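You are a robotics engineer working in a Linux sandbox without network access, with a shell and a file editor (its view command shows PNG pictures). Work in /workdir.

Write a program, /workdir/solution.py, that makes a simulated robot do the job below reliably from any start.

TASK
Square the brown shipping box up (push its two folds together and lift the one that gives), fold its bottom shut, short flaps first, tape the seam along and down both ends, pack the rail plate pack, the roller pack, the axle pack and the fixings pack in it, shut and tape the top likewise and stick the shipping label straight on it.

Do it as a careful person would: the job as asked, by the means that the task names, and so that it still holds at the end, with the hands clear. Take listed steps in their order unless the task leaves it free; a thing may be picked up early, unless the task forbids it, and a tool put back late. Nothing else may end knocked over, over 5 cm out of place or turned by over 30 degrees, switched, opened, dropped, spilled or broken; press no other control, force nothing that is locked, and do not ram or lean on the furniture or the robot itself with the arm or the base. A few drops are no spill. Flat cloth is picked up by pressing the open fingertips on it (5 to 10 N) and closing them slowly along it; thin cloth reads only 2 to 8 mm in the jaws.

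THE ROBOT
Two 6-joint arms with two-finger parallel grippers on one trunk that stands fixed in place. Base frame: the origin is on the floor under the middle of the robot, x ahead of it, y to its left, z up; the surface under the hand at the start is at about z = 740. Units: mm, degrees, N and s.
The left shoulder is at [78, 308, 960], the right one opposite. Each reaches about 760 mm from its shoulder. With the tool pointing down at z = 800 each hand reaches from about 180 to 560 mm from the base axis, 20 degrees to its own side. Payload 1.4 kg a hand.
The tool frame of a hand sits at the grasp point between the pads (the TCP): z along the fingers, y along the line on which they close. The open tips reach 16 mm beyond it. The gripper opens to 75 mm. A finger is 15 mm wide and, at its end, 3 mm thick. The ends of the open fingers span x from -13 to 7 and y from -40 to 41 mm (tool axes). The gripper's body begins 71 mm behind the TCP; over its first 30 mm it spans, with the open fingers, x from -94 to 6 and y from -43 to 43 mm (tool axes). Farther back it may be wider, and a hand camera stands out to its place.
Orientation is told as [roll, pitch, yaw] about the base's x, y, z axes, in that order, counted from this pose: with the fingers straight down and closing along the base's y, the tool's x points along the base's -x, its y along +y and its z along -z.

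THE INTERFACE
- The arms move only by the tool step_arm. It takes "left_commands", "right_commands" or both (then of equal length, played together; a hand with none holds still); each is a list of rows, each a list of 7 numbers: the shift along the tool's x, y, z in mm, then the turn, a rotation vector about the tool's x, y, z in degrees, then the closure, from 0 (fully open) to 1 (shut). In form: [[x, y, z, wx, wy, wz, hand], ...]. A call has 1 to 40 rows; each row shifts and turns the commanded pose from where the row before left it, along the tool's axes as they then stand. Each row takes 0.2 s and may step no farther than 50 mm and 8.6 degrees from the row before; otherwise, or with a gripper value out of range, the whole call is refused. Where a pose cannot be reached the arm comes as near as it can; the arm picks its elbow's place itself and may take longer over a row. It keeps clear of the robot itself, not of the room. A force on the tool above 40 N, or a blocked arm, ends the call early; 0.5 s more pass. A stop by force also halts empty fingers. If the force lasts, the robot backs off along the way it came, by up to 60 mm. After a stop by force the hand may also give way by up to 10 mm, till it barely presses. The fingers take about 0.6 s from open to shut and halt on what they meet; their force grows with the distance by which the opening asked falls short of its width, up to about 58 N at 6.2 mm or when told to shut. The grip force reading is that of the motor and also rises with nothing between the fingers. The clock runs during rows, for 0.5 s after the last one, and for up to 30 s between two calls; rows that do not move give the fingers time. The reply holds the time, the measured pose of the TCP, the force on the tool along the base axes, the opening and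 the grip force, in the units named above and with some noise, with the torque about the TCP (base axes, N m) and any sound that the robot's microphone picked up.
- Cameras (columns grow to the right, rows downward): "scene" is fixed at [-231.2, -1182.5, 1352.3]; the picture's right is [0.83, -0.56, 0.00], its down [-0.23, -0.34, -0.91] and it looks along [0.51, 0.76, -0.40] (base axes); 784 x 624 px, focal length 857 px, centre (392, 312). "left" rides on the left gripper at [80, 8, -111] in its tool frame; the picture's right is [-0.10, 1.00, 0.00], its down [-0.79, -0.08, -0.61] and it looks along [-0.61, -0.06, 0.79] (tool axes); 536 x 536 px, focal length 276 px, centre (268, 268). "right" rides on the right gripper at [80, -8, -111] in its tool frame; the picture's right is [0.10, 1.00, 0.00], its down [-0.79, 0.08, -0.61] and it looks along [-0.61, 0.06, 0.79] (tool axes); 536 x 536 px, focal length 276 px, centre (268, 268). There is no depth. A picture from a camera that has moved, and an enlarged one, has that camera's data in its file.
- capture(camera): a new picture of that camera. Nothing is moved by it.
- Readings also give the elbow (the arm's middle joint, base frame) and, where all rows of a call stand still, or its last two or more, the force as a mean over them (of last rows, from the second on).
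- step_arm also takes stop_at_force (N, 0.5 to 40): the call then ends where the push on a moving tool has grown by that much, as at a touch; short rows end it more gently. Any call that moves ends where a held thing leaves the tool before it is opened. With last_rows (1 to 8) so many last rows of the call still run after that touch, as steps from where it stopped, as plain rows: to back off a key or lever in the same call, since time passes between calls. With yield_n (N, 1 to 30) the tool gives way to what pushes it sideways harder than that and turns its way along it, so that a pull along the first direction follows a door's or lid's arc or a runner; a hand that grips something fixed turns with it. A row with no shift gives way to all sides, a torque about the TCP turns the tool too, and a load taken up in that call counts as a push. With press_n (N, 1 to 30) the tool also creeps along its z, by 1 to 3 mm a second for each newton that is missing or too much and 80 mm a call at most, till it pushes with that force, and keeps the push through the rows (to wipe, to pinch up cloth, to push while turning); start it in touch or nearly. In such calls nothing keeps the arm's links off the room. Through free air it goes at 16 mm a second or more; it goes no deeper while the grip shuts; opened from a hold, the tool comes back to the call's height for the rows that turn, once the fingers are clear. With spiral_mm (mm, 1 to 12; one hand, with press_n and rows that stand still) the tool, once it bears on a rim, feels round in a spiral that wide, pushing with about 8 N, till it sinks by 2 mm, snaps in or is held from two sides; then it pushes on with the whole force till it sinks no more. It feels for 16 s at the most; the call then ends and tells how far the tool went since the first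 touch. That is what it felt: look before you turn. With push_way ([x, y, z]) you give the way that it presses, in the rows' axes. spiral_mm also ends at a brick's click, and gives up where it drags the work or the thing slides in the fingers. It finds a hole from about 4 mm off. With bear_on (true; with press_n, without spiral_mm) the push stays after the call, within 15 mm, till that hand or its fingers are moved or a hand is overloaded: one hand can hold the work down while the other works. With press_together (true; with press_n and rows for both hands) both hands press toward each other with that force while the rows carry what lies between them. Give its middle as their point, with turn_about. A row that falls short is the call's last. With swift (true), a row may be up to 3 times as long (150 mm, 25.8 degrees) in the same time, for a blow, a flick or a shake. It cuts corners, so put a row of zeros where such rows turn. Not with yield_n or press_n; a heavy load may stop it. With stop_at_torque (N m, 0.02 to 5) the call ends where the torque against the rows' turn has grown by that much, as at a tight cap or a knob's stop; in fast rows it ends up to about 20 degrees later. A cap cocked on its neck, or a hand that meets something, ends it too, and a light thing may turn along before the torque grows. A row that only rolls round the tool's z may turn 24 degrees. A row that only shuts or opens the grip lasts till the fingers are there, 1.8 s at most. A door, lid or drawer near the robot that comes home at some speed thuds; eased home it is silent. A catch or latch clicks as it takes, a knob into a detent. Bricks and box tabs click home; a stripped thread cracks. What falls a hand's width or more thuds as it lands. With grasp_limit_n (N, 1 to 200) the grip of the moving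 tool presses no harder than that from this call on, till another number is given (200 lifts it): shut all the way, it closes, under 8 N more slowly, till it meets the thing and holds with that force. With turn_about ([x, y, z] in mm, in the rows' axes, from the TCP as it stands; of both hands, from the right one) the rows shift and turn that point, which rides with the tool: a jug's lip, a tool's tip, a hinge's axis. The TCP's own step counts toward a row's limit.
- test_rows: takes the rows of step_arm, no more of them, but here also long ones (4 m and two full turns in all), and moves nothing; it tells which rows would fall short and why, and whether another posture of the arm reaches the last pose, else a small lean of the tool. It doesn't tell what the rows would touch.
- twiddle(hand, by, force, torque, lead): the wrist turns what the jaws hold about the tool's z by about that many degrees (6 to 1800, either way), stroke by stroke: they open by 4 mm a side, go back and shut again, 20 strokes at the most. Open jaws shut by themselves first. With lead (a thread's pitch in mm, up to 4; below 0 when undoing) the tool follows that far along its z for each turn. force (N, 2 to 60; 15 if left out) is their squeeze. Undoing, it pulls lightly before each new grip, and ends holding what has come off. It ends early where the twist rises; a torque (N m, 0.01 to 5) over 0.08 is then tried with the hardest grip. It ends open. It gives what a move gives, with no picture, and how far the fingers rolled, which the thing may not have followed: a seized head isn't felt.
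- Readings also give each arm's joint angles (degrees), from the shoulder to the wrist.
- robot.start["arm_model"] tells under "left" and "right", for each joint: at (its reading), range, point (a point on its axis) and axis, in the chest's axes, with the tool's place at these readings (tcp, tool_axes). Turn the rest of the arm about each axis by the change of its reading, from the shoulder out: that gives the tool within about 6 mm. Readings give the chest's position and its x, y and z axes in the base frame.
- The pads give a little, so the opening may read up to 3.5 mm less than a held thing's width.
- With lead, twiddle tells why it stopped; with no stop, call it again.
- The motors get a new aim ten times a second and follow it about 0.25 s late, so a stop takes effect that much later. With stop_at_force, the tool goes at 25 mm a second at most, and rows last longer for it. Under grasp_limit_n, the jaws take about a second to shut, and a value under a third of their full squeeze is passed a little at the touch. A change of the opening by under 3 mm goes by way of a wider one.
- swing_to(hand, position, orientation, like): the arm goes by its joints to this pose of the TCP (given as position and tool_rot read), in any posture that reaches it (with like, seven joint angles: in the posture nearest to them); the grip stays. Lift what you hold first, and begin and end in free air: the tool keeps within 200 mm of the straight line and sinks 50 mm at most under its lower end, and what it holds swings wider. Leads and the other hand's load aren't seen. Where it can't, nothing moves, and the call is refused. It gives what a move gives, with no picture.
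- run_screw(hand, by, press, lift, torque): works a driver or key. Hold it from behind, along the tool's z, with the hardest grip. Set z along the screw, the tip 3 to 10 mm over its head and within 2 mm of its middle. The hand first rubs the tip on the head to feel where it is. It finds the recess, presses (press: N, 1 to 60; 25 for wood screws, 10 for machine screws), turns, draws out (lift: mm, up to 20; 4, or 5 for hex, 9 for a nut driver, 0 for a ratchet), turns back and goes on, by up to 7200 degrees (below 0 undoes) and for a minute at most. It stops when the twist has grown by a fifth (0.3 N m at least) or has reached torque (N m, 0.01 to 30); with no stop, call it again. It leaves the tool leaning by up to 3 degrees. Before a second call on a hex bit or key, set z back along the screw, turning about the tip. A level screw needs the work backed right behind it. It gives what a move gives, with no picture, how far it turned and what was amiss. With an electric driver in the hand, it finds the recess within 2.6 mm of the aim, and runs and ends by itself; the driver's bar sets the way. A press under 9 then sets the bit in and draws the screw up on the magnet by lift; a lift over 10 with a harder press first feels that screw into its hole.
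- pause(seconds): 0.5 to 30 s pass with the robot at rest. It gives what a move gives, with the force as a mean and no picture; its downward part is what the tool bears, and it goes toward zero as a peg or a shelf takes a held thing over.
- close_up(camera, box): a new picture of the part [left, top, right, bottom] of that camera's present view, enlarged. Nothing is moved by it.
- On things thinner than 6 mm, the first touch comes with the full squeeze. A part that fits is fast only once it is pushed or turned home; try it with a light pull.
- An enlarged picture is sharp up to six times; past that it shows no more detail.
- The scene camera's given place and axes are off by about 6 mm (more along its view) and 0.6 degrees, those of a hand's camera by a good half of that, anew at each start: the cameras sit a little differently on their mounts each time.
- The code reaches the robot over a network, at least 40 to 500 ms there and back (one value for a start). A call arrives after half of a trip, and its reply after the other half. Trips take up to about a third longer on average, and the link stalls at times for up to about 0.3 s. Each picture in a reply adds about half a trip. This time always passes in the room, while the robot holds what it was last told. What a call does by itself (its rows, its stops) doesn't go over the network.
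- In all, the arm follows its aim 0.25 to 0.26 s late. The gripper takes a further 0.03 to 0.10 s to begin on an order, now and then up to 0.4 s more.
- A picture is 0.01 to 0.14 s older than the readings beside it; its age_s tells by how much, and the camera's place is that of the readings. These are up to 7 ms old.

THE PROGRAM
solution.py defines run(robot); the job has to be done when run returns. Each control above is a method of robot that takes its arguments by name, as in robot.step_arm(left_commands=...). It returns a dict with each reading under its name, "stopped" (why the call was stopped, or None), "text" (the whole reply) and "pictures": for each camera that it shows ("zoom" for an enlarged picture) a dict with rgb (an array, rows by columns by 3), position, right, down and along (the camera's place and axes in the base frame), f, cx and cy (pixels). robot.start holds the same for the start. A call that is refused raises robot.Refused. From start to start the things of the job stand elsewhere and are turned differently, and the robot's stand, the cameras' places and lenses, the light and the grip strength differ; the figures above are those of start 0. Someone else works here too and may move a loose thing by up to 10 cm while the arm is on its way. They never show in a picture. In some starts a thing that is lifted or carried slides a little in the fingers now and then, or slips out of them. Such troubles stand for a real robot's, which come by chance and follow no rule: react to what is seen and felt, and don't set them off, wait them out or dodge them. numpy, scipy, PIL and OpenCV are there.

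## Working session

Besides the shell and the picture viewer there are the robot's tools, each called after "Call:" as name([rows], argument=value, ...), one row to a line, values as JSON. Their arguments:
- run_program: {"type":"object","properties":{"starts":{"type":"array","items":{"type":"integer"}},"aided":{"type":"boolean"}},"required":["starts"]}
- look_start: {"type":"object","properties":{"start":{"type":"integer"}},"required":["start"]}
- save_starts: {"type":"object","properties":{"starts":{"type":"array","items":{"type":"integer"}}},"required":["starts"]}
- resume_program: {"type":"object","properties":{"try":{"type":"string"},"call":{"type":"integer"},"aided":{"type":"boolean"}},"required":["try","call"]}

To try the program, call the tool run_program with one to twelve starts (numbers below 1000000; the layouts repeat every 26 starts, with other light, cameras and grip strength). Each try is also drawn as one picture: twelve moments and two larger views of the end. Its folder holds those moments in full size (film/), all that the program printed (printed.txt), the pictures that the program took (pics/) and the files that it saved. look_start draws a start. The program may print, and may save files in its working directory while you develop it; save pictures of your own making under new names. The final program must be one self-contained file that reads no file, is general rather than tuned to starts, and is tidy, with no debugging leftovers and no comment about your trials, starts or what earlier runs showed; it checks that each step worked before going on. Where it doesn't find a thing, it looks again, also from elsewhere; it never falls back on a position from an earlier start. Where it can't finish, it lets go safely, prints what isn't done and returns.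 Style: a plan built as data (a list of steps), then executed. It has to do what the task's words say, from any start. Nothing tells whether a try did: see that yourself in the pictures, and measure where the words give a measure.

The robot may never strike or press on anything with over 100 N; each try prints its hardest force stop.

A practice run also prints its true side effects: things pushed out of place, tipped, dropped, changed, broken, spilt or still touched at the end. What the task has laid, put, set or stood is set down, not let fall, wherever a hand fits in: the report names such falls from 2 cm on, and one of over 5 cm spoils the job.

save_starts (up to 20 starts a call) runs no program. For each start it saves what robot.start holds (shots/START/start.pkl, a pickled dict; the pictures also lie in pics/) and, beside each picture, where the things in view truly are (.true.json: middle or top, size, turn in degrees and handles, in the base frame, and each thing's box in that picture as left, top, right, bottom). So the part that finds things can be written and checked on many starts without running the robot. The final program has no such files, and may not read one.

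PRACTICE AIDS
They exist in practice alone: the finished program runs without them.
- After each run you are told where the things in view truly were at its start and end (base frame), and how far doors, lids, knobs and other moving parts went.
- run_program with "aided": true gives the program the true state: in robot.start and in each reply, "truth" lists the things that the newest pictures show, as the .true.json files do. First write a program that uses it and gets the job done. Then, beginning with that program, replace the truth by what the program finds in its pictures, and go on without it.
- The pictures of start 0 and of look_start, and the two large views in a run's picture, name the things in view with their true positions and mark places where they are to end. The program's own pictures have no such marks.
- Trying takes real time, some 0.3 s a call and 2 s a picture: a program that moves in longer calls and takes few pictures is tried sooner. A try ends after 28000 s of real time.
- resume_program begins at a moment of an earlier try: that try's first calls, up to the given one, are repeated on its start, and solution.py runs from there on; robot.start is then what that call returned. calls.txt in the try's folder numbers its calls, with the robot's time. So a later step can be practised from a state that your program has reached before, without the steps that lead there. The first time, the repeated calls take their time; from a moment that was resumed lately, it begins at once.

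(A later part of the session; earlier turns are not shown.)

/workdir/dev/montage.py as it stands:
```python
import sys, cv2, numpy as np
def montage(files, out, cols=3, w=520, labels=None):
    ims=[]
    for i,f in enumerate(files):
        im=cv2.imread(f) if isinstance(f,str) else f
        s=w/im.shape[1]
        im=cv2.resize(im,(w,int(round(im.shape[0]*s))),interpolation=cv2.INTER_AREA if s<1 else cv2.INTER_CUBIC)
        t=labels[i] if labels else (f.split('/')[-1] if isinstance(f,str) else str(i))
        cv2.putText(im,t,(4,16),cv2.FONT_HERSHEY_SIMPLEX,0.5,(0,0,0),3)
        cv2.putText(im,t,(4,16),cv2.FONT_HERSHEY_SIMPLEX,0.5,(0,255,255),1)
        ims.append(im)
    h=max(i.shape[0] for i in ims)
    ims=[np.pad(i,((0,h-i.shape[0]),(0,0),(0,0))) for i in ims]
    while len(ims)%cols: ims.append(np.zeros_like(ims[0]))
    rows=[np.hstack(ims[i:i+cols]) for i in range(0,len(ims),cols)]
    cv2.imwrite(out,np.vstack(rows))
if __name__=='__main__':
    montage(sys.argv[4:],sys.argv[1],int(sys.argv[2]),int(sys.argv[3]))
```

View /workdir/tmp/m1.png

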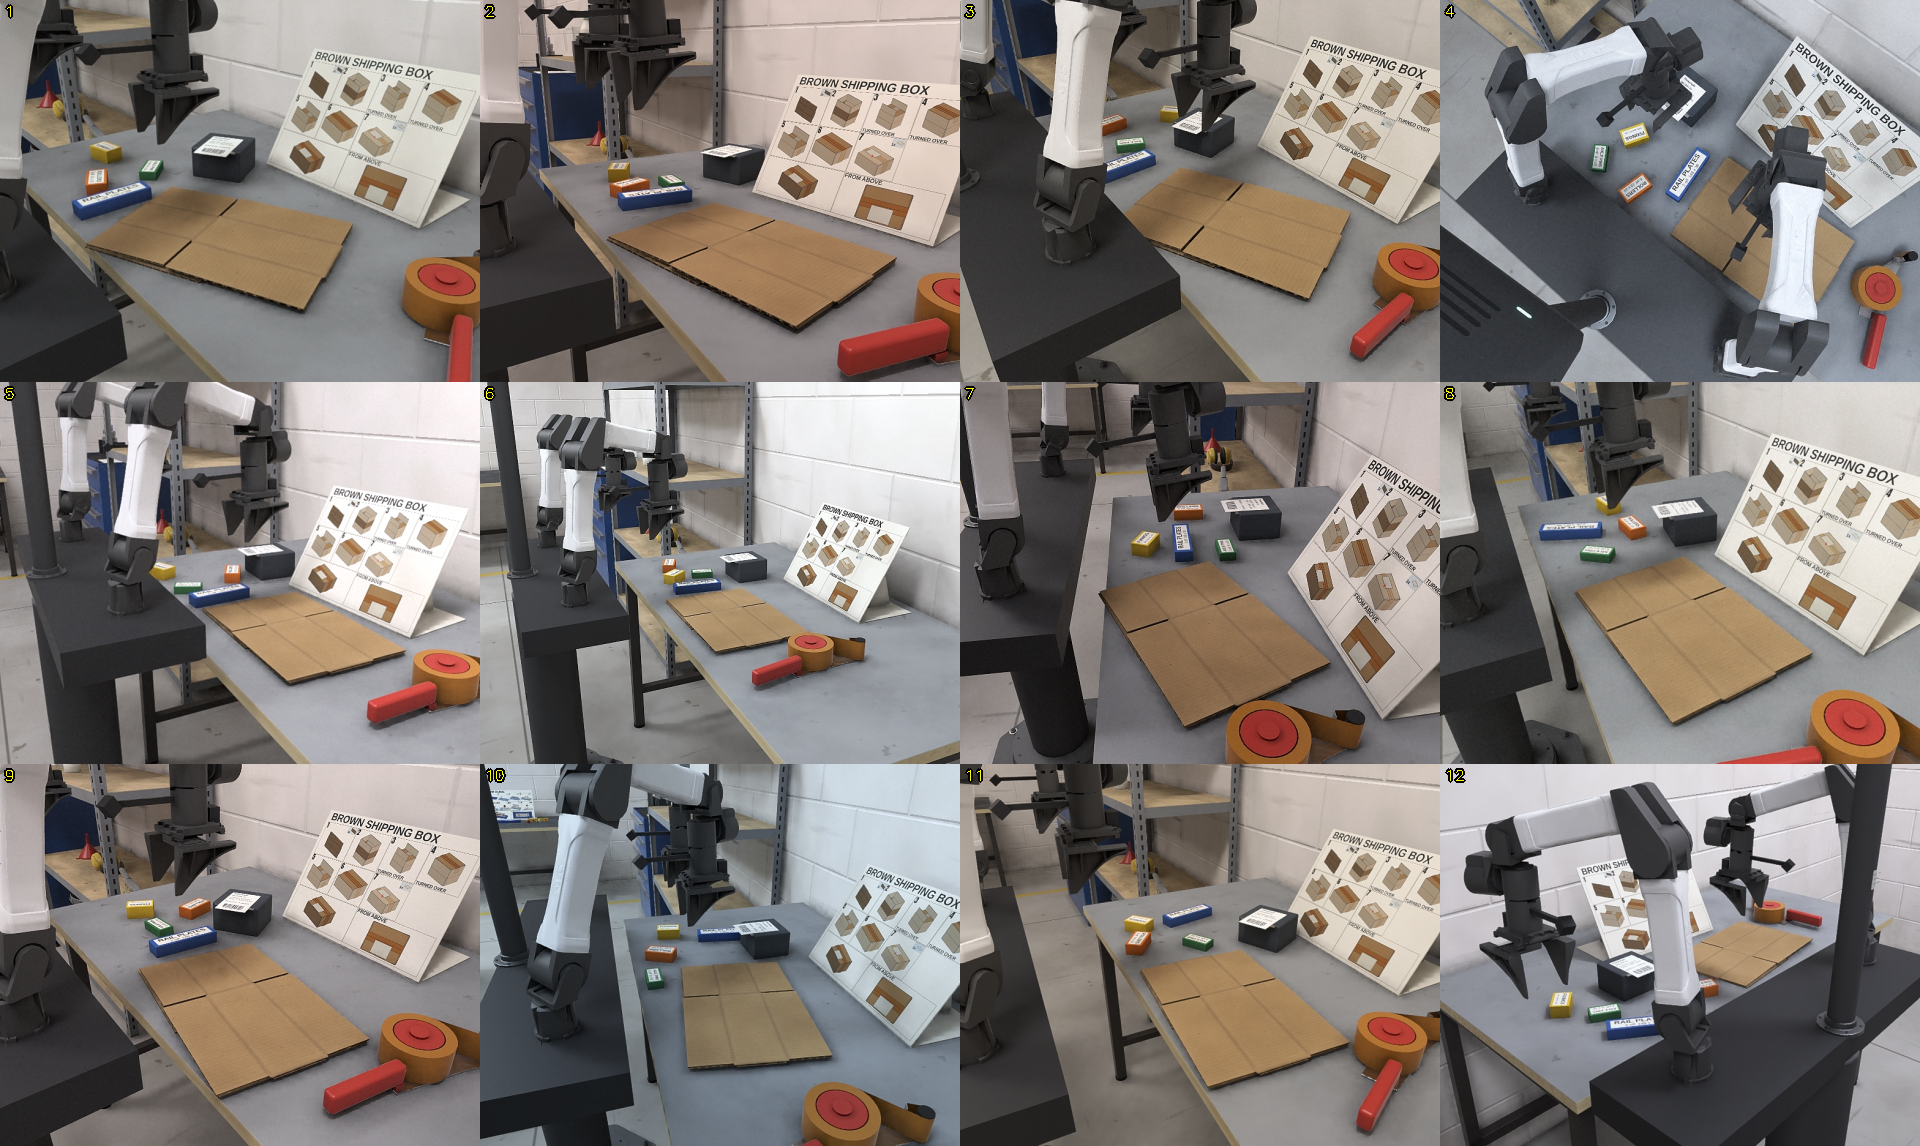

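```bash
cd /workdir && cat > solution.py <<'EOF'
import numpy as np
def run(robot):
    print([a for a in dir(robot) if not a.startswith('_')])
    for box in ([520,140,784,430],[570,170,700,270],[670,200,784,300],[550,215,680,340],[620,260,730,410],[490,400,760,540],[690,420,770,505],[370,215,490,305],[500,340,640,470],[270,310,430,430]):
        r=robot.close_up(camera='scene',box=box)
    print(r['text'], r.keys(), r['pictures']['zoom']['rgb'].shape)
    r=robot.pause(seconds=0.5)
    print(r['text'])
    r=robot.step_arm(right_commands=[[0,0,-10,0,0,0,0]])
    print(r['text'], r['pictures'].keys(), r.keys())
    r=robot.test_rows(right_commands=[[0,0,-10,0,0,0,0],[-700,0,0,0,0,0,0]])
    print(r)
EOF
```

```text
(no output)
```

Call:
run_program(starts=[0])

```text
start 0: the program ran to its end; ended at 7 s after 13 calls; force stops 0; side effects: none; picture: runs/003_start0/film.png
truly, at the start (base frame, mm): rail plate pack middle [416.0, 10.0, 754.0], turned 92.0 degrees; brown shipping box inside top [393.0, -265.0, 828.0], turned -62.0 degrees; roller pack middle [324.0, 101.0, 755.0], turned 178.0 degrees; axle pack middle [361.0, 211.0, 751.0], turned -130.0 degrees; fixings pack middle [565.0, 173.0, 757.0], turned 147.0 degrees; shipping label middle [651.0, 13.0, 815.0], turned -81.0 degrees; brown shipping box left bottom flap middle [336.0, -256.0, 749.0], turned to 0.0 degrees (shut 90.0, open 0.0); brown shipping box front bottom flap middle [350.0, -288.0, 742.0], turned to 0.0 degrees (shut 90.0, open 0.0); brown shipping box left wall middle [416.0, -213.0, 749.0], turned to 2.0 degrees (shut 90.0, open 0.0); brown shipping box left top flap middle [495.0, -170.0, 749.0], turned to 0.0 degrees (shut 90.0, open 0.0); brown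 shipping box front top flap middle [515.0, -199.0, 742.0], turned to 0.0 degrees (shut 90.0, open 0.0); brown shipping box back bottom flap middle [430.0, -438.0, 752.0], turned to 0.0 degrees (shut 90.0, open 0.0); brown shipping box back wall middle [513.0, -394.0, 752.0], turned to 178.0 degrees (shut 90.0, open 0.0); brown shipping box right bottom flap middle [450.0, -467.0, 745.0], turned to -0.0 degrees (shut 90.0, open 0.0); brown shipping box right wall middle [529.0, -425.0, 745.0], turned to 2.0 degrees (shut 90.0, open 0.0); brown shipping box back top flap middle [595.0, -349.0, 752.0], turned to 0.0 degrees (shut 90.0, open 0.0)
truly, at the end (base frame, mm): brown shipping box middle [432.0, -244.0, 742.0], turned -62.0 degrees; rail plate pack middle [416.0, 10.0, 754.0], turned 92.0 degrees; brown shipping box inside top [393.0, -265.0, 828.0], turned -62.0 degrees; roller pack middle [324.0, 101.0, 755.0], turned 178.0 degrees; axle pack middle [361.0, 211.0, 751.0], turned -130.0 degrees; fixings pack middle [565.0, 173.0, 757.0], turned 147.0 degrees; shipping label middle [651.0, 13.0, 815.0], turned -81.0 degrees; brown shipping box left bottom flap middle [336.0, -256.0, 749.0], turned to 0.0 degrees (shut 90.0, open 0.0); brown shipping box front bottom flap middle [350.0, -288.0, 742.0], turned to 0.0 degrees (shut 90.0, open 0.0); brown shipping box left wall middle [416.0, -213.0, 749.0], turned to 2.0 degrees (shut 90.0, open 0.0); brown shipping box left top flap middle [495.0, -170.0, 749.0], turned to 0.0 degrees (shut 90.0, open 0.0); brown shipping box front top flap middle [515.0, -199.0, 742.0], turned to 0.0 degrees (shut 90.0, open 0.0); brown shipping box back bottom flap middle [430.0, -438.0, 752.0], turned to 0.0 degrees (shut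 90.0, open 0.0); brown shipping box back wall middle [513.0, -394.0, 752.0], turned to 178.0 degrees (shut 90.0, open 0.0); brown shipping box right bottom flap middle [450.0, -467.0, 745.0], turned to -0.0 degrees (shut 90.0, open 0.0); brown shipping box right wall middle [529.0, -425.0, 745.0], turned to 2.0 degrees (shut 90.0, open 0.0)
truly, parts that move: brown shipping box left bottom flap turns from 90 (shut) to 0 (open) degrees: 0 at the start, 0 to 0 on the way, 0 at the end; brown shipping box front bottom flap turns from 90 (shut) to 0 (open) degrees: 0 at the start, 0 to 0 on the way, 0 at the end; brown shipping box left wall turns from 90 (shut) to 0 (open) degrees: 2 at the start, 2 to 2 on the way, 2 at the end; brown shipping box left top flap turns from 90 (shut) to 0 (open) degrees: 0 at the start, 0 to 0 on the way, 0 at the end; brown shipping box front top flap turns from 90 (shut) to 0 (open) degrees: 0 at the start, 0 to 0 on the way, 0 at the end; brown shipping box back bottom flap turns from 90 (shut) to 0 (open) degrees: 0 at the start, 0 to 0 on the way, 0 at the end; brown shipping box back wall turns from 90 (shut) to 0 (open) degrees: 178 at the start, 178 to 178 on the way, 178 at the end; brown shipping box right bottom flap turns from 90 (shut) to 0 (open) degrees: -0 at the start, -0 to -0 on the way, -0 at the end
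', 'start']
4.90 times; it has an f, cx and cy of its own dict_keys(['stopped', 'text', '4.90 times; it has an f, cx and cy of its own', 'pictures']) (624, 784, 3)
time: 5.3
left_position: [287.1, 425.6, 1007.1]
left_tool_rot: [0.8, 0.0, 0.1]
left_wrist_force: [-0.2, 0.4, 0.7]
left_mean force: [-0.13, -0.04, -0.26]
left_wrist_torque: [-0.01, 0.02, -0.05]
left_width: 75.0
left_finger_force: 0.1
left_joint angles: [-24.5, 5.8, 0.0, 92.3, 81.5, 90.7, -24.4]
left_elbow: [101.9, 319.0, 1223.1]
right_position: [325.0, -223.1, 956.0]
right_tool_rot: [0.1, 0.2, 0.0]
right_wrist_force: [-0.2, -0.5, 0.1]
right_mean force: [0.14, 0.14, 0.06]
right_wrist_torque: [0.02, 0.0, 0.02]
right_width: 75.0
right_finger_force: 0.0
right_joint angles: [13.8, 10.5, 0.0, 98.6, 71.1, 89.8, 13.9]
right_elbow: [125.9, -284.0, 1220.2]
chest position: [0.2, -0.0, 960.1]
chest axes: [[1.0, 0.0, 0.0], [0.0, 1.0, 0.0], [0.0, 0.0, 1.0]]
time: 6.4
left_position: [287.1, 425.6, 1007.1]
left_tool_rot: [0.8, 0.0, 0.0]
left_wrist_force: [-0.3, -0.3, 0.0]
left_wrist_torque: [0.03, 0.02, -0.09]
left_width: 75.0
left_finger_force: 0.0
left_joint angles: [-24.5, 5.8, 0.0, 92.3, 81.5, 90.7, -24.4]
left_elbow: [101.9, 319.0, 1223.1]
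right_position: [324.9, -223.4, 964.3]
right_tool_rot: [0.1, 0.4, 0.0]
right_wrist_force: [-0.1, 0.3, -0.5]
right_wrist_torque: [-0.01, -0.02, 0.01]
right_width: 75.0
right_finger_force: 0.1
right_joint angles: [13.8, 10.5, 0.0, 96.8, 73.1, 89.8, 13.9]
right_elbow: [125.9, -284.0, 1220.2]
right joints allow a turn about the tool's z of: [110.0, -140.0]
chest position: [0.2, -0.0, 960.1]
chest axes: [[1.0, 0.0, 0.0], [0.0, 1.0, 0.0], [0.0, 0.0, 1.0]] dict_keys([]) dict_keys(['stopped', 'text', 'time', 'left_position', 'left_tool_rot', 'left_wrist_force', 'left_wrist_torque', 'left_width', 'left_finger_force', 'left_joint angles', 'left_elbow', 'right_position', 'right_tool_rot', 'right_wrist_force', 'right_wrist_torque', 'right_width', 'right_finger_force', 'right_joint angles', 'right_elbow', "right joints allow a turn about the tool's z of", 'chest position', 'chest axes', 'pictures'])
{'stopped': None, 'text': 'right hand would fall short: row 2 (row 2: joint 4 at its end (1 is at the shoulder); short by 582.0 mm and 0.0 degrees; no clear posture reaches the last pose from here)', 'right hand would fall short': 'row 2 (row 2: joint 4 at its end (1 is at the shoulder); short by 582.0 mm and 0.0 degrees; no clear posture reaches the last pose from here)', 'pictures': {}}
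```

```bash
cd /workdir && ls runs/* runs/*/pics runs/*/film | head -70; head -3 runs/003_start0/printed.txt; cat runs/003_start0/calls.txt | head -20; python3 dev/montage.py tmp/m1.png 3 640 $(ls runs/003_start0/pics/*zoom*.png | head -9)
```

```text
runs/003_start0:
calls.txt
film
film.png
pics
printed.txt
solution.py

runs/003_start0/film:
00_0s.png
01_0s.png
02_0s.png
03_5s.png
04_5s.png
05_5s.png
06_5s.png
07_5s.png
08_5s.png
09_7s.png
10_7s.png
11_7s.png

runs/003_start0/pics:
000_left.json
000_left.png
000_right.json
000_right.png
000_scene.json
000_scene.png
001_zoom.json
001_zoom.png
002_zoom.json
002_zoom.png
003_zoom.json
003_zoom.png
004_zoom.json
004_zoom.png
005_zoom.json
005_zoom.png
006_zoom.json
006_zoom.png
007_zoom.json
007_zoom.png
008_zoom.json
008_zoom.png
009_zoom.json
009_zoom.png
010_zoom.json
010_zoom.png
['Refused', 'start']
4.90 times; it has an f, cx and cy of its own dict_keys(['stopped', 'text', '4.90 times; it has an f, cx and cy of its own', 'pictures']) (624, 784, 3)
time: 5.3
1 0.2 s close_up
2 0.6 s close_up
3 1.0 s close_up
4 1.4 s close_up
5 1.9 s close_up
6 2.3 s close_up
7 2.7 s close_up
8 3.1 s close_up
9 3.5 s close_up
10 3.9 s close_up
11 5.3 s pause
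12 6.4 s step_arm
13 6.7 s test_rows
```

View /workdir/tmp/m1.png

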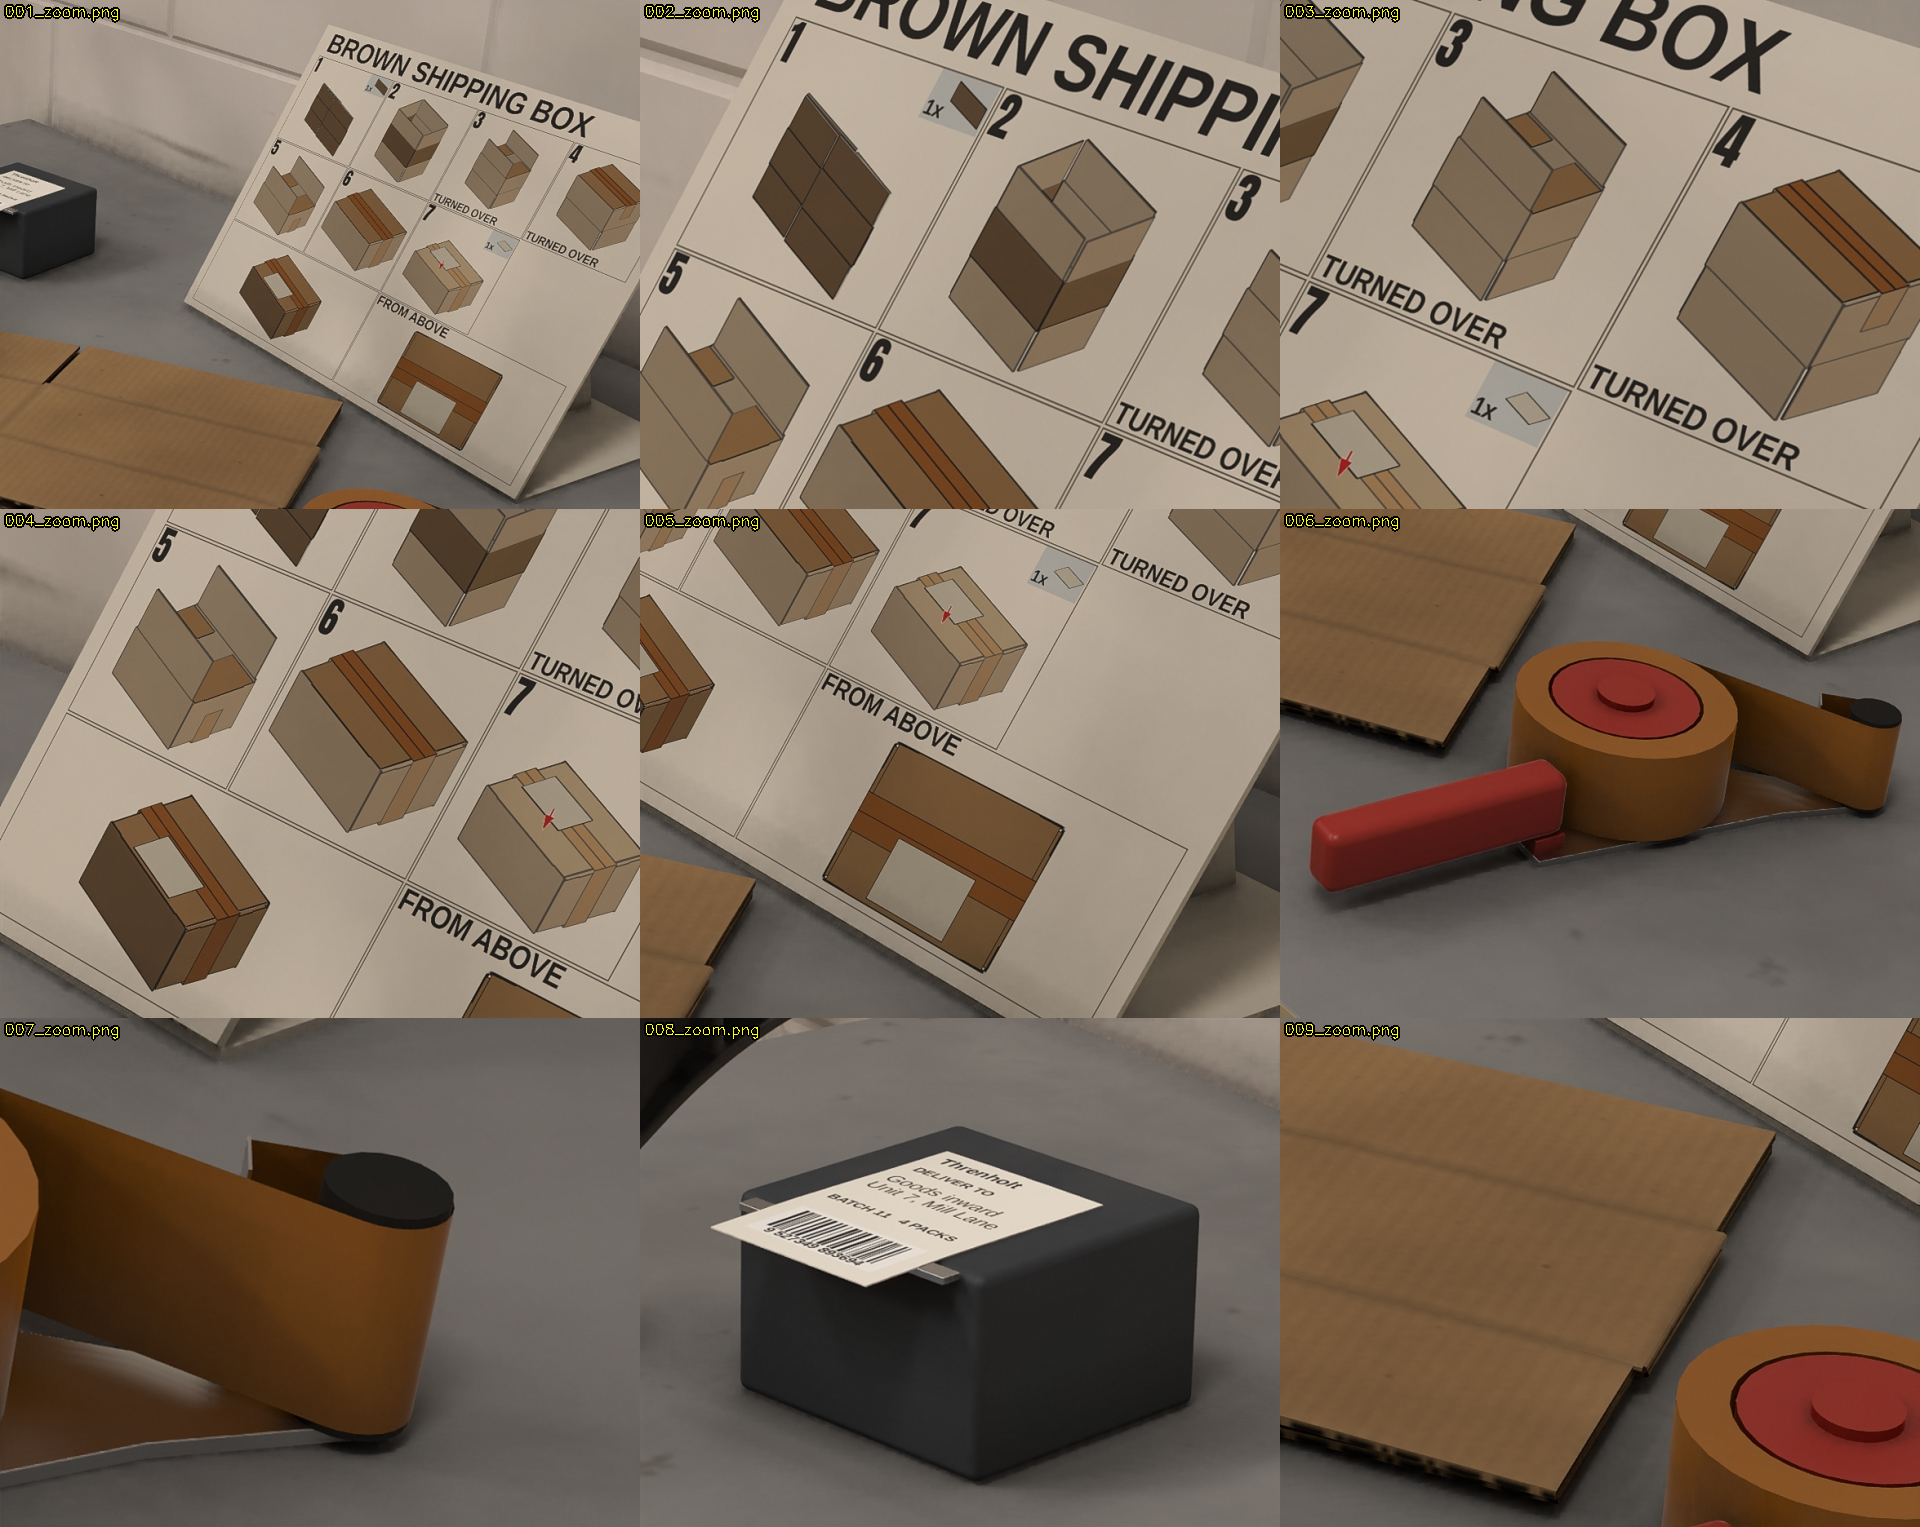

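```bash
cd /workdir
python3 - <<'EOF'
import pickle,numpy as np
from scipy.spatial.transform import Rotation as Ro
np.set_printoptions(precision=3,suppress=True,linewidth=150)
for st in [0,1,4]:
  d=pickle.load(open(f'/workdir/shots/{st}/start.pkl','rb'))
  for side in ['left','right']:
    m=d['arm_model'][side]
    idx=[0,1,3,4,5,6]
    at=np.array(m['at'])[idx]; P=np.array(m['point'])[idx]; A=np.array(m['axis'])[idx]
    q0=np.array([0,0,90,0,90,0.])
    R=np.eye(3); t=np.zeros(3)
    out=[]
    for i in range(6):
        out.append((R@P[i]+t,R@A[i]))
        Ri=Ro.from_rotvec(A[i]/np.linalg.norm(A[i])*np.radians(q0[i]-at[i])).as_matrix()
        t=R@(P[i]-Ri@P[i])+t; R=R@Ri
    if st==0:
        for o in out: print(o[0],o[1])
    print(side,'tcp',R@m['tcp']+t, (R@np.array(m['tool_axes']).T).T.ravel())
EOF
```

```text
[ 60.  300.  -40.9] [ 0.  0. -1.]
[ 80.003 300.009  -0.   ] [-0.  1.  0.]
[ 80.041 299.985 264.042] [-0.  1. -0.]
[324.985 299.949 324.041] [-0.  1. -0.]
[399.007 300.01  363.543] [-0. -0.  1.]
[434.289 300.003 324.084] [-1. -0. -0.]
left tcp [565.296 300.018 280.073] [ 0.  0. -1. -0.  1.  0.  1.  0.  0.]
[  60.  -300.   -40.9] [0. 0. 1.]
[  79.985 -299.984    0.   ] [-0.  1.  0.]
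[  79.966 -299.998  264.018] [-0.  1. -0.]
[ 324.954 -299.91   323.983] [-0.  1. -0.]
[ 398.923 -300.024  363.544] [ 0.  0. -1.]
[ 434.255 -299.946  324.054] [ 1.  0. -0.]
right tcp [ 565.231 -299.96   280.076] [-0. -0. -1. -0.  1. -0.  1.  0. -0.]
left tcp [565.263 300.061 280.15 ] [-0. -0. -1. -0.  1. -0.  1.  0. -0.]
right tcp [ 565.347 -300.008  279.97 ] [ 0. -0. -1.  0.  1.  0.  1. -0.  0.]
left tcp [565.413 299.901 279.915] [ 0.  0. -1.  0.  1.  0.  1. -0.  0.]
right tcp [ 565.313 -299.99   279.943] [-0.  0. -1.  0.  1.  0.  1. -0. -0.]
```

```bash
cd /workdir && python3 - <<'EOF'
import cv2
im=cv2.imread('shots/4/pics/000_scene.png')
cv2.imwrite('tmp/m1.png',cv2.resize(im[395:615,640:784],None,fx=4,fy=4,interpolation=cv2.INTER_CUBIC))
EOF
```

```text
(no output)
```

View /workdir/tmp/m2.png

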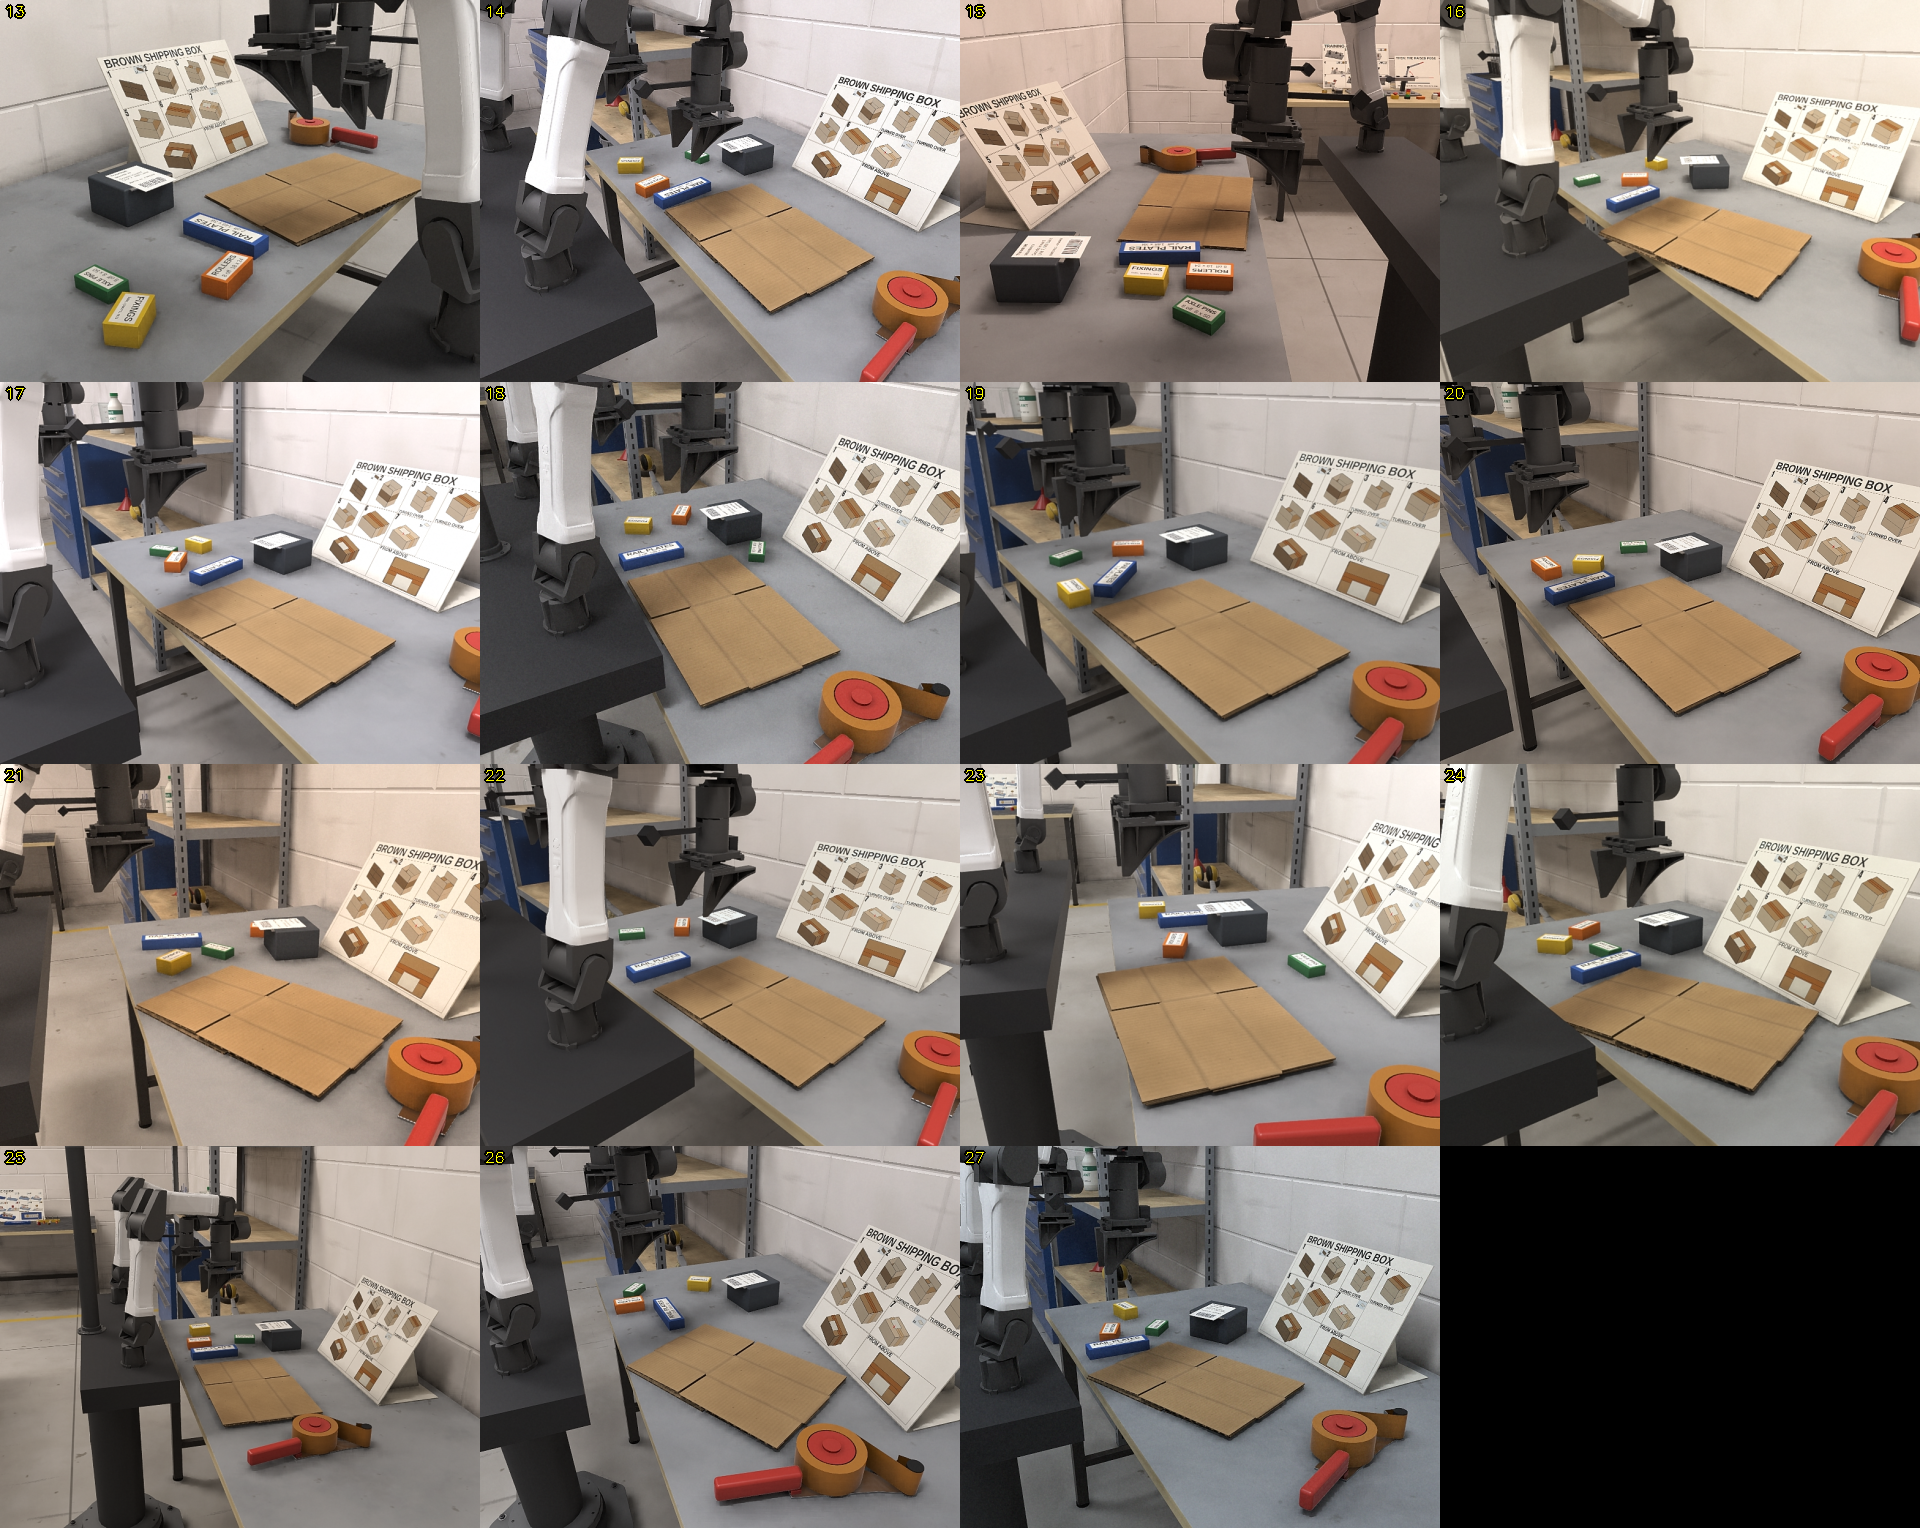

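```bash
cd /workdir && mkdir -p src && cat > src/a_geom.py <<'EOF'
import math

import cv2
import numpy as np
from scipy.optimize import least_squares
from scipy.spatial.transform import Rotation

# ---------------------------------------------------------------- geometry
# Poses are 4 x 4 matrices in the base frame; lengths are mm, angles degrees.

SIDES = ("left", "right")
TABLE = 740.0
EX, EY, EZ = np.eye(3)
TOOL_DOWN = np.diag([-1.0, 1.0, -1.0])


def vec(*values):
    return np.array(values, float)


def norm(v):
    return float(np.linalg.norm(v))


def unit(v):
    return np.asarray(v, float) / max(norm(v), 1e-9)


def sin(angle):
    return math.sin(math.radians(angle))


def cos(angle):
    return math.cos(math.radians(angle))


def heading(v):
    return math.degrees(math.atan2(v[1], v[0]))


def wrap(angle, period=360.0):
    return (angle + period / 2) % period - period / 2


def turn(axis, angle):
    x, y, z = unit(axis)
    k = np.array([[0, -z, y], [z, 0, -x], [-y, x, 0]])
    return np.eye(3) + sin(angle) * k + (1 - cos(angle)) * k @ k


def from_rotvec(w):
    return turn(w, norm(w))


def to_rotvec(rot):
    return np.degrees(Rotation.from_matrix(rot).as_rotvec())


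def pose(point=(0, 0, 0), rot=None):
    m = np.eye(4)
    m[:3, 3] = point
    if rot is not None:
        m[:3, :3] = rot
    return m


def flat_pose(x, y, z, yaw):
    return pose((x, y, z), turn(EZ, yaw))


def inverse(m):
    return pose(-m[:3, :3].T @ m[:3, 3], m[:3, :3].T)


def apply(m, points):
    return np.asarray(points, float) @ m[:3, :3].T + m[:3, 3]


def shifted(m, by):
    return pose(m[:3, 3] + by, m[:3, :3])


def blend(a, b, share):
    w = to_rotvec(a[:3, :3].T @ b[:3, :3])
    return pose(a[:3, 3] + share * (b[:3, 3] - a[:3, 3]), a[:3, :3] @ from_rotvec(share * w))


def gap(a, b):
    """Distance and angle between two poses."""
    return norm(a[:3, 3] - b[:3, 3]), norm(to_rotvec(a[:3, :3].T @ b[:3, :3]))


def tool_axes(along, closing):
    """Tool orientation with the fingers along one direction, closing as nearly as can be along another."""
    z = unit(along)
    y = unit(np.asarray(closing, float) - np.dot(closing, z) * z)
    return np.column_stack([np.cross(y, z), y, z])


# ---------------------------------------------------------------- arm kinematics
# Joints: base, shoulder, elbow, wrist pitch, wrist yaw, roll; both arms are counted in the same sense.

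ARM_BASE = {"left": vec(60, 300, 960), "right": vec(60, -300, 960)}
SHOULDER_OUT, UPPER_ARM, FOREARM, FOREARM_RISE, WRIST_LINK = 20.0, 264.0, 245.0, 60.0, 74.0
WRIST_IN_TOOL = vec(-44.0, 0.0, -166.3)
JOINT_LOW = vec(-148, -88, 2, -88, -88, -118)
JOINT_HIGH = vec(148, 118, 175, 88, 88, 118)


def solve_arm(side, tool):
    """Joint angles for a tool pose, the degrees left to the nearest limit, and the points of the arm."""
    wrist = apply(tool, WRIST_IN_TOOL) - ARM_BASE[side]
    base = heading(wrist)
    plane = turn(EZ, base)
    along = plane.T @ tool[:3, 2]
    yaw = math.degrees(math.asin(min(1.0, max(-1.0, along[1]))))
    dip = wrap(heading((along[0], -along[2])) - 45) + 45
    out = math.hypot(wrist[0], wrist[1]) - SHOULDER_OUT - WRIST_LINK * cos(dip)
    up = wrist[2] + WRIST_LINK * sin(dip)
    span, fore = max(math.hypot(out, up), 1.0), math.hypot(FOREARM, FOREARM_RISE)
    used = min(max(span, 20.0), UPPER_ARM + fore - 0.01)
    inner = math.degrees(math.acos((UPPER_ARM ** 2 + used ** 2 - fore ** 2) / (2 * UPPER_ARM * used)))
    shoulder = heading((up, out)) - inner
    elbow_at = UPPER_ARM * vec(sin(shoulder), cos(shoulder))
    fore_dip = heading((FOREARM, FOREARM_RISE)) - heading(vec(out, up) - elbow_at)
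    roll_frame = (plane @ turn(EY, dip) @ turn(EZ, yaw)).T @ tool[:3, 1]
    joints = vec(base, shoulder, 90 + fore_dip - shoulder, dip - fore_dip, yaw, heading(roll_frame[1:]))
    spare = min(np.min(joints - JOINT_LOW), np.min(JOINT_HIGH - joints), (UPPER_ARM + fore - span) / 2)
    points = [vec(SHOULDER_OUT, 0, 0), vec(SHOULDER_OUT + elbow_at[0], 0, elbow_at[1]), vec(SHOULDER_OUT + out, 0, up)]
    return joints, float(spare), np.array([plane @ p for p in points] + [wrist]) + ARM_BASE[side]


EOF
cat > dev/lib0.py <<'EOF'
import pickle, time
np.set_printoptions(precision=1, suppress=True, linewidth=170)
class Rig:
    def __init__(self, robot):
        self.robot = robot
        self.last = robot.start
        if 'left_position' not in self.last: self.last = robot.pause(seconds=0.5)
        self.aim = {s: self.at(s) for s in SIDES}
        self.grip = {s: float(np.clip(1 - self.last[s + '_width'] / 75, 0, 1)) for s in SIDES}
        for s in SIDES:
            if self.last[s+'_finger_force']>8: self.grip[s]=1.0
        self.n = 0
    def at(self, side):
        r, p, y = self.last[side + '_tool_rot']
        return pose(self.last[side + '_position'], turn(EZ, y) @ turn(EY, p) @ turn(EX, r) @ TOOL_DOWN)
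    def force(self, side): return np.array(self.last[side + '_wrist_force'])
    def move(self, left=None, right=None, speed=200., spin=40., lg=None, rg=None, rest=0, tag='', **kw):
        paths = {}
        for s, w, g in (('left', left, lg), ('right', right, rg)):
            if w is None and g is None: continue
            if g is not None: self.grip[s] = g
            if w is None: w = self.aim[s]
            paths[s] = [self.aim[s]] + (list(w) if isinstance(w, list) else [w])
        n = max(len(p) for p in paths.values())
        for s in paths: paths[s] += [paths[s][-1]] * (n - len(paths[s]))
        fine = {s: [] for s in paths}
        for i in range(1, n):
            k = 1
            for s in paths:
                d, a = gap(paths[s][i - 1], paths[s][i])
                k = max(k, math.ceil(d / (speed * .2)), math.ceil(a / (spin * .2)))
            for s in paths: fine[s] += [blend(paths[s][i - 1], paths[s][i], (j + 1) / k) for j in range(k)]
        for s in paths:
            fine[s] += [fine[s][-1]] * rest
            sp = [solve_arm(s, p)[1] for p in fine[s]]
            if min(sp) < 1: print('  !! unreachable', tag, s, int(np.argmin(sp)), len(sp), min(sp), solve_arm(s, fine[s][int(np.argmin(sp))])[0])
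        total = len(next(iter(fine.values())))
        for i in range(0, total, 40):
            args = {}
            for s in paths:
                prev = self.aim[s]; rows = []
                for p in fine[s][i:i + 40]:
                    d = inverse(prev) @ p
                    rows.append([float(v) for v in (*d[:3, 3], *to_rotvec(d[:3, :3]), self.grip[s])]); prev = p
                args[s + '_commands'] = rows; self.aim[s] = prev
            self.last = self.robot.step_arm(**args, **kw)
            if self.last['stopped']:
                print('  STOPPED', tag, self.last['stopped'])
                for s in paths: self.aim[s] = self.at(s)
                break
        for s in paths: self.show(s, tag)
        return not self.last['stopped']
    def show(self, s, tag=''):
        a = self.at(s)
        print(f"{self.last['time']:6.1f} {tag:10s} {s[0]} at", a[:3, 3], 'err', a[:3, 3] - self.aim[s][:3, 3], to_rotvec(a[:3, :3] @ self.aim[s][:3, :3].T), 'F', self.force(s), 'w', self.last[s + '_width'], self.last[s + '_finger_force'])
    def snap(self, cam, box=None, tag=''):
        r = self.robot.capture(camera=cam) if box is None else self.robot.close_up(camera=cam, box=[int(v) for v in box])
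        pic = next(iter(r['pictures'].values()))
        self.n += 1
        d = dict(pic); d['truth'] = r.get('truth'); d['read'] = {k: v for k, v in self.last.items() if k not in ('pictures', 'text', 'truth')}; d['cam'] = cam; d['tag'] = tag
        pickle.dump(d, open(f'snap{self.n:03d}.pkl', 'wb'))
        self.truth = r.get('truth')
        return d
def things(t):
    if isinstance(t, dict): t = t.get('things', t)
    return {x['name'].replace('brown shipping box ', ''): x for x in t or []}
EOF
cat > dev/exp.sh <<'EOF'
#!/bin/bash
# usage: dev/exp.sh < experiment code
cd /workdir; cat > dev/cur_exp.py; cat src/a_geom.py dev/lib0.py dev/cur_exp.py > solution.py; python3 -c "import solution"
EOF
chmod +x dev/exp.sh
dev/exp.sh <<'EOF'
def run(robot):
    g=Rig(robot)
    print(type(robot.start.get('truth')), str(robot.start.get('truth'))[:300])
    for s in SIDES: print(solve_arm(s,g.at(s))[0], g.last[s+'_joint angles'])
    for i in range(3): g.move(right=shifted(g.aim['right'],(0,0,5)),tag='up5')
    print('truth in move', str(g.last.get('truth'))[:200])
    for i in range(3): g.move(right=shifted(g.aim['right'],(0,5,0)),tag='y5')
    for i in range(2): g.move(right=g.aim['right'],tag='zero')
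    D=lambda x,y,z,yaw=0,pitch=0: pose((x,y,z),turn(EZ,yaw)@turn(EY,-pitch)@TOOL_DOWN)
    for p in [D(400,-320,990),D(380,-320,900,0,-15),D(470,-380,990,90),D(470,-250,990,-90),D(330,-300,1050,0,15),D(480,-660,900,0),D(570,-700,830,-20,10)]:
        g.move(right=p,tag='look'); print(solve_arm('right',g.at('right'))[0], g.last['right_joint angles'])
        g.snap('right')
    g.snap('scene')
    g.move(right=D(300,-500,990,-30))
    for p in [D(400,0,990,-50,10),D(420,-130,950,-70,25),D(420,100,950,-90,0)]:
        g.move(left=p,tag='look'); print(solve_arm('left',g.at('left'))[0], g.last['left_joint angles'])
        g.snap('left')
    g.snap('scene')
EOF
```

```text
(no output)
```

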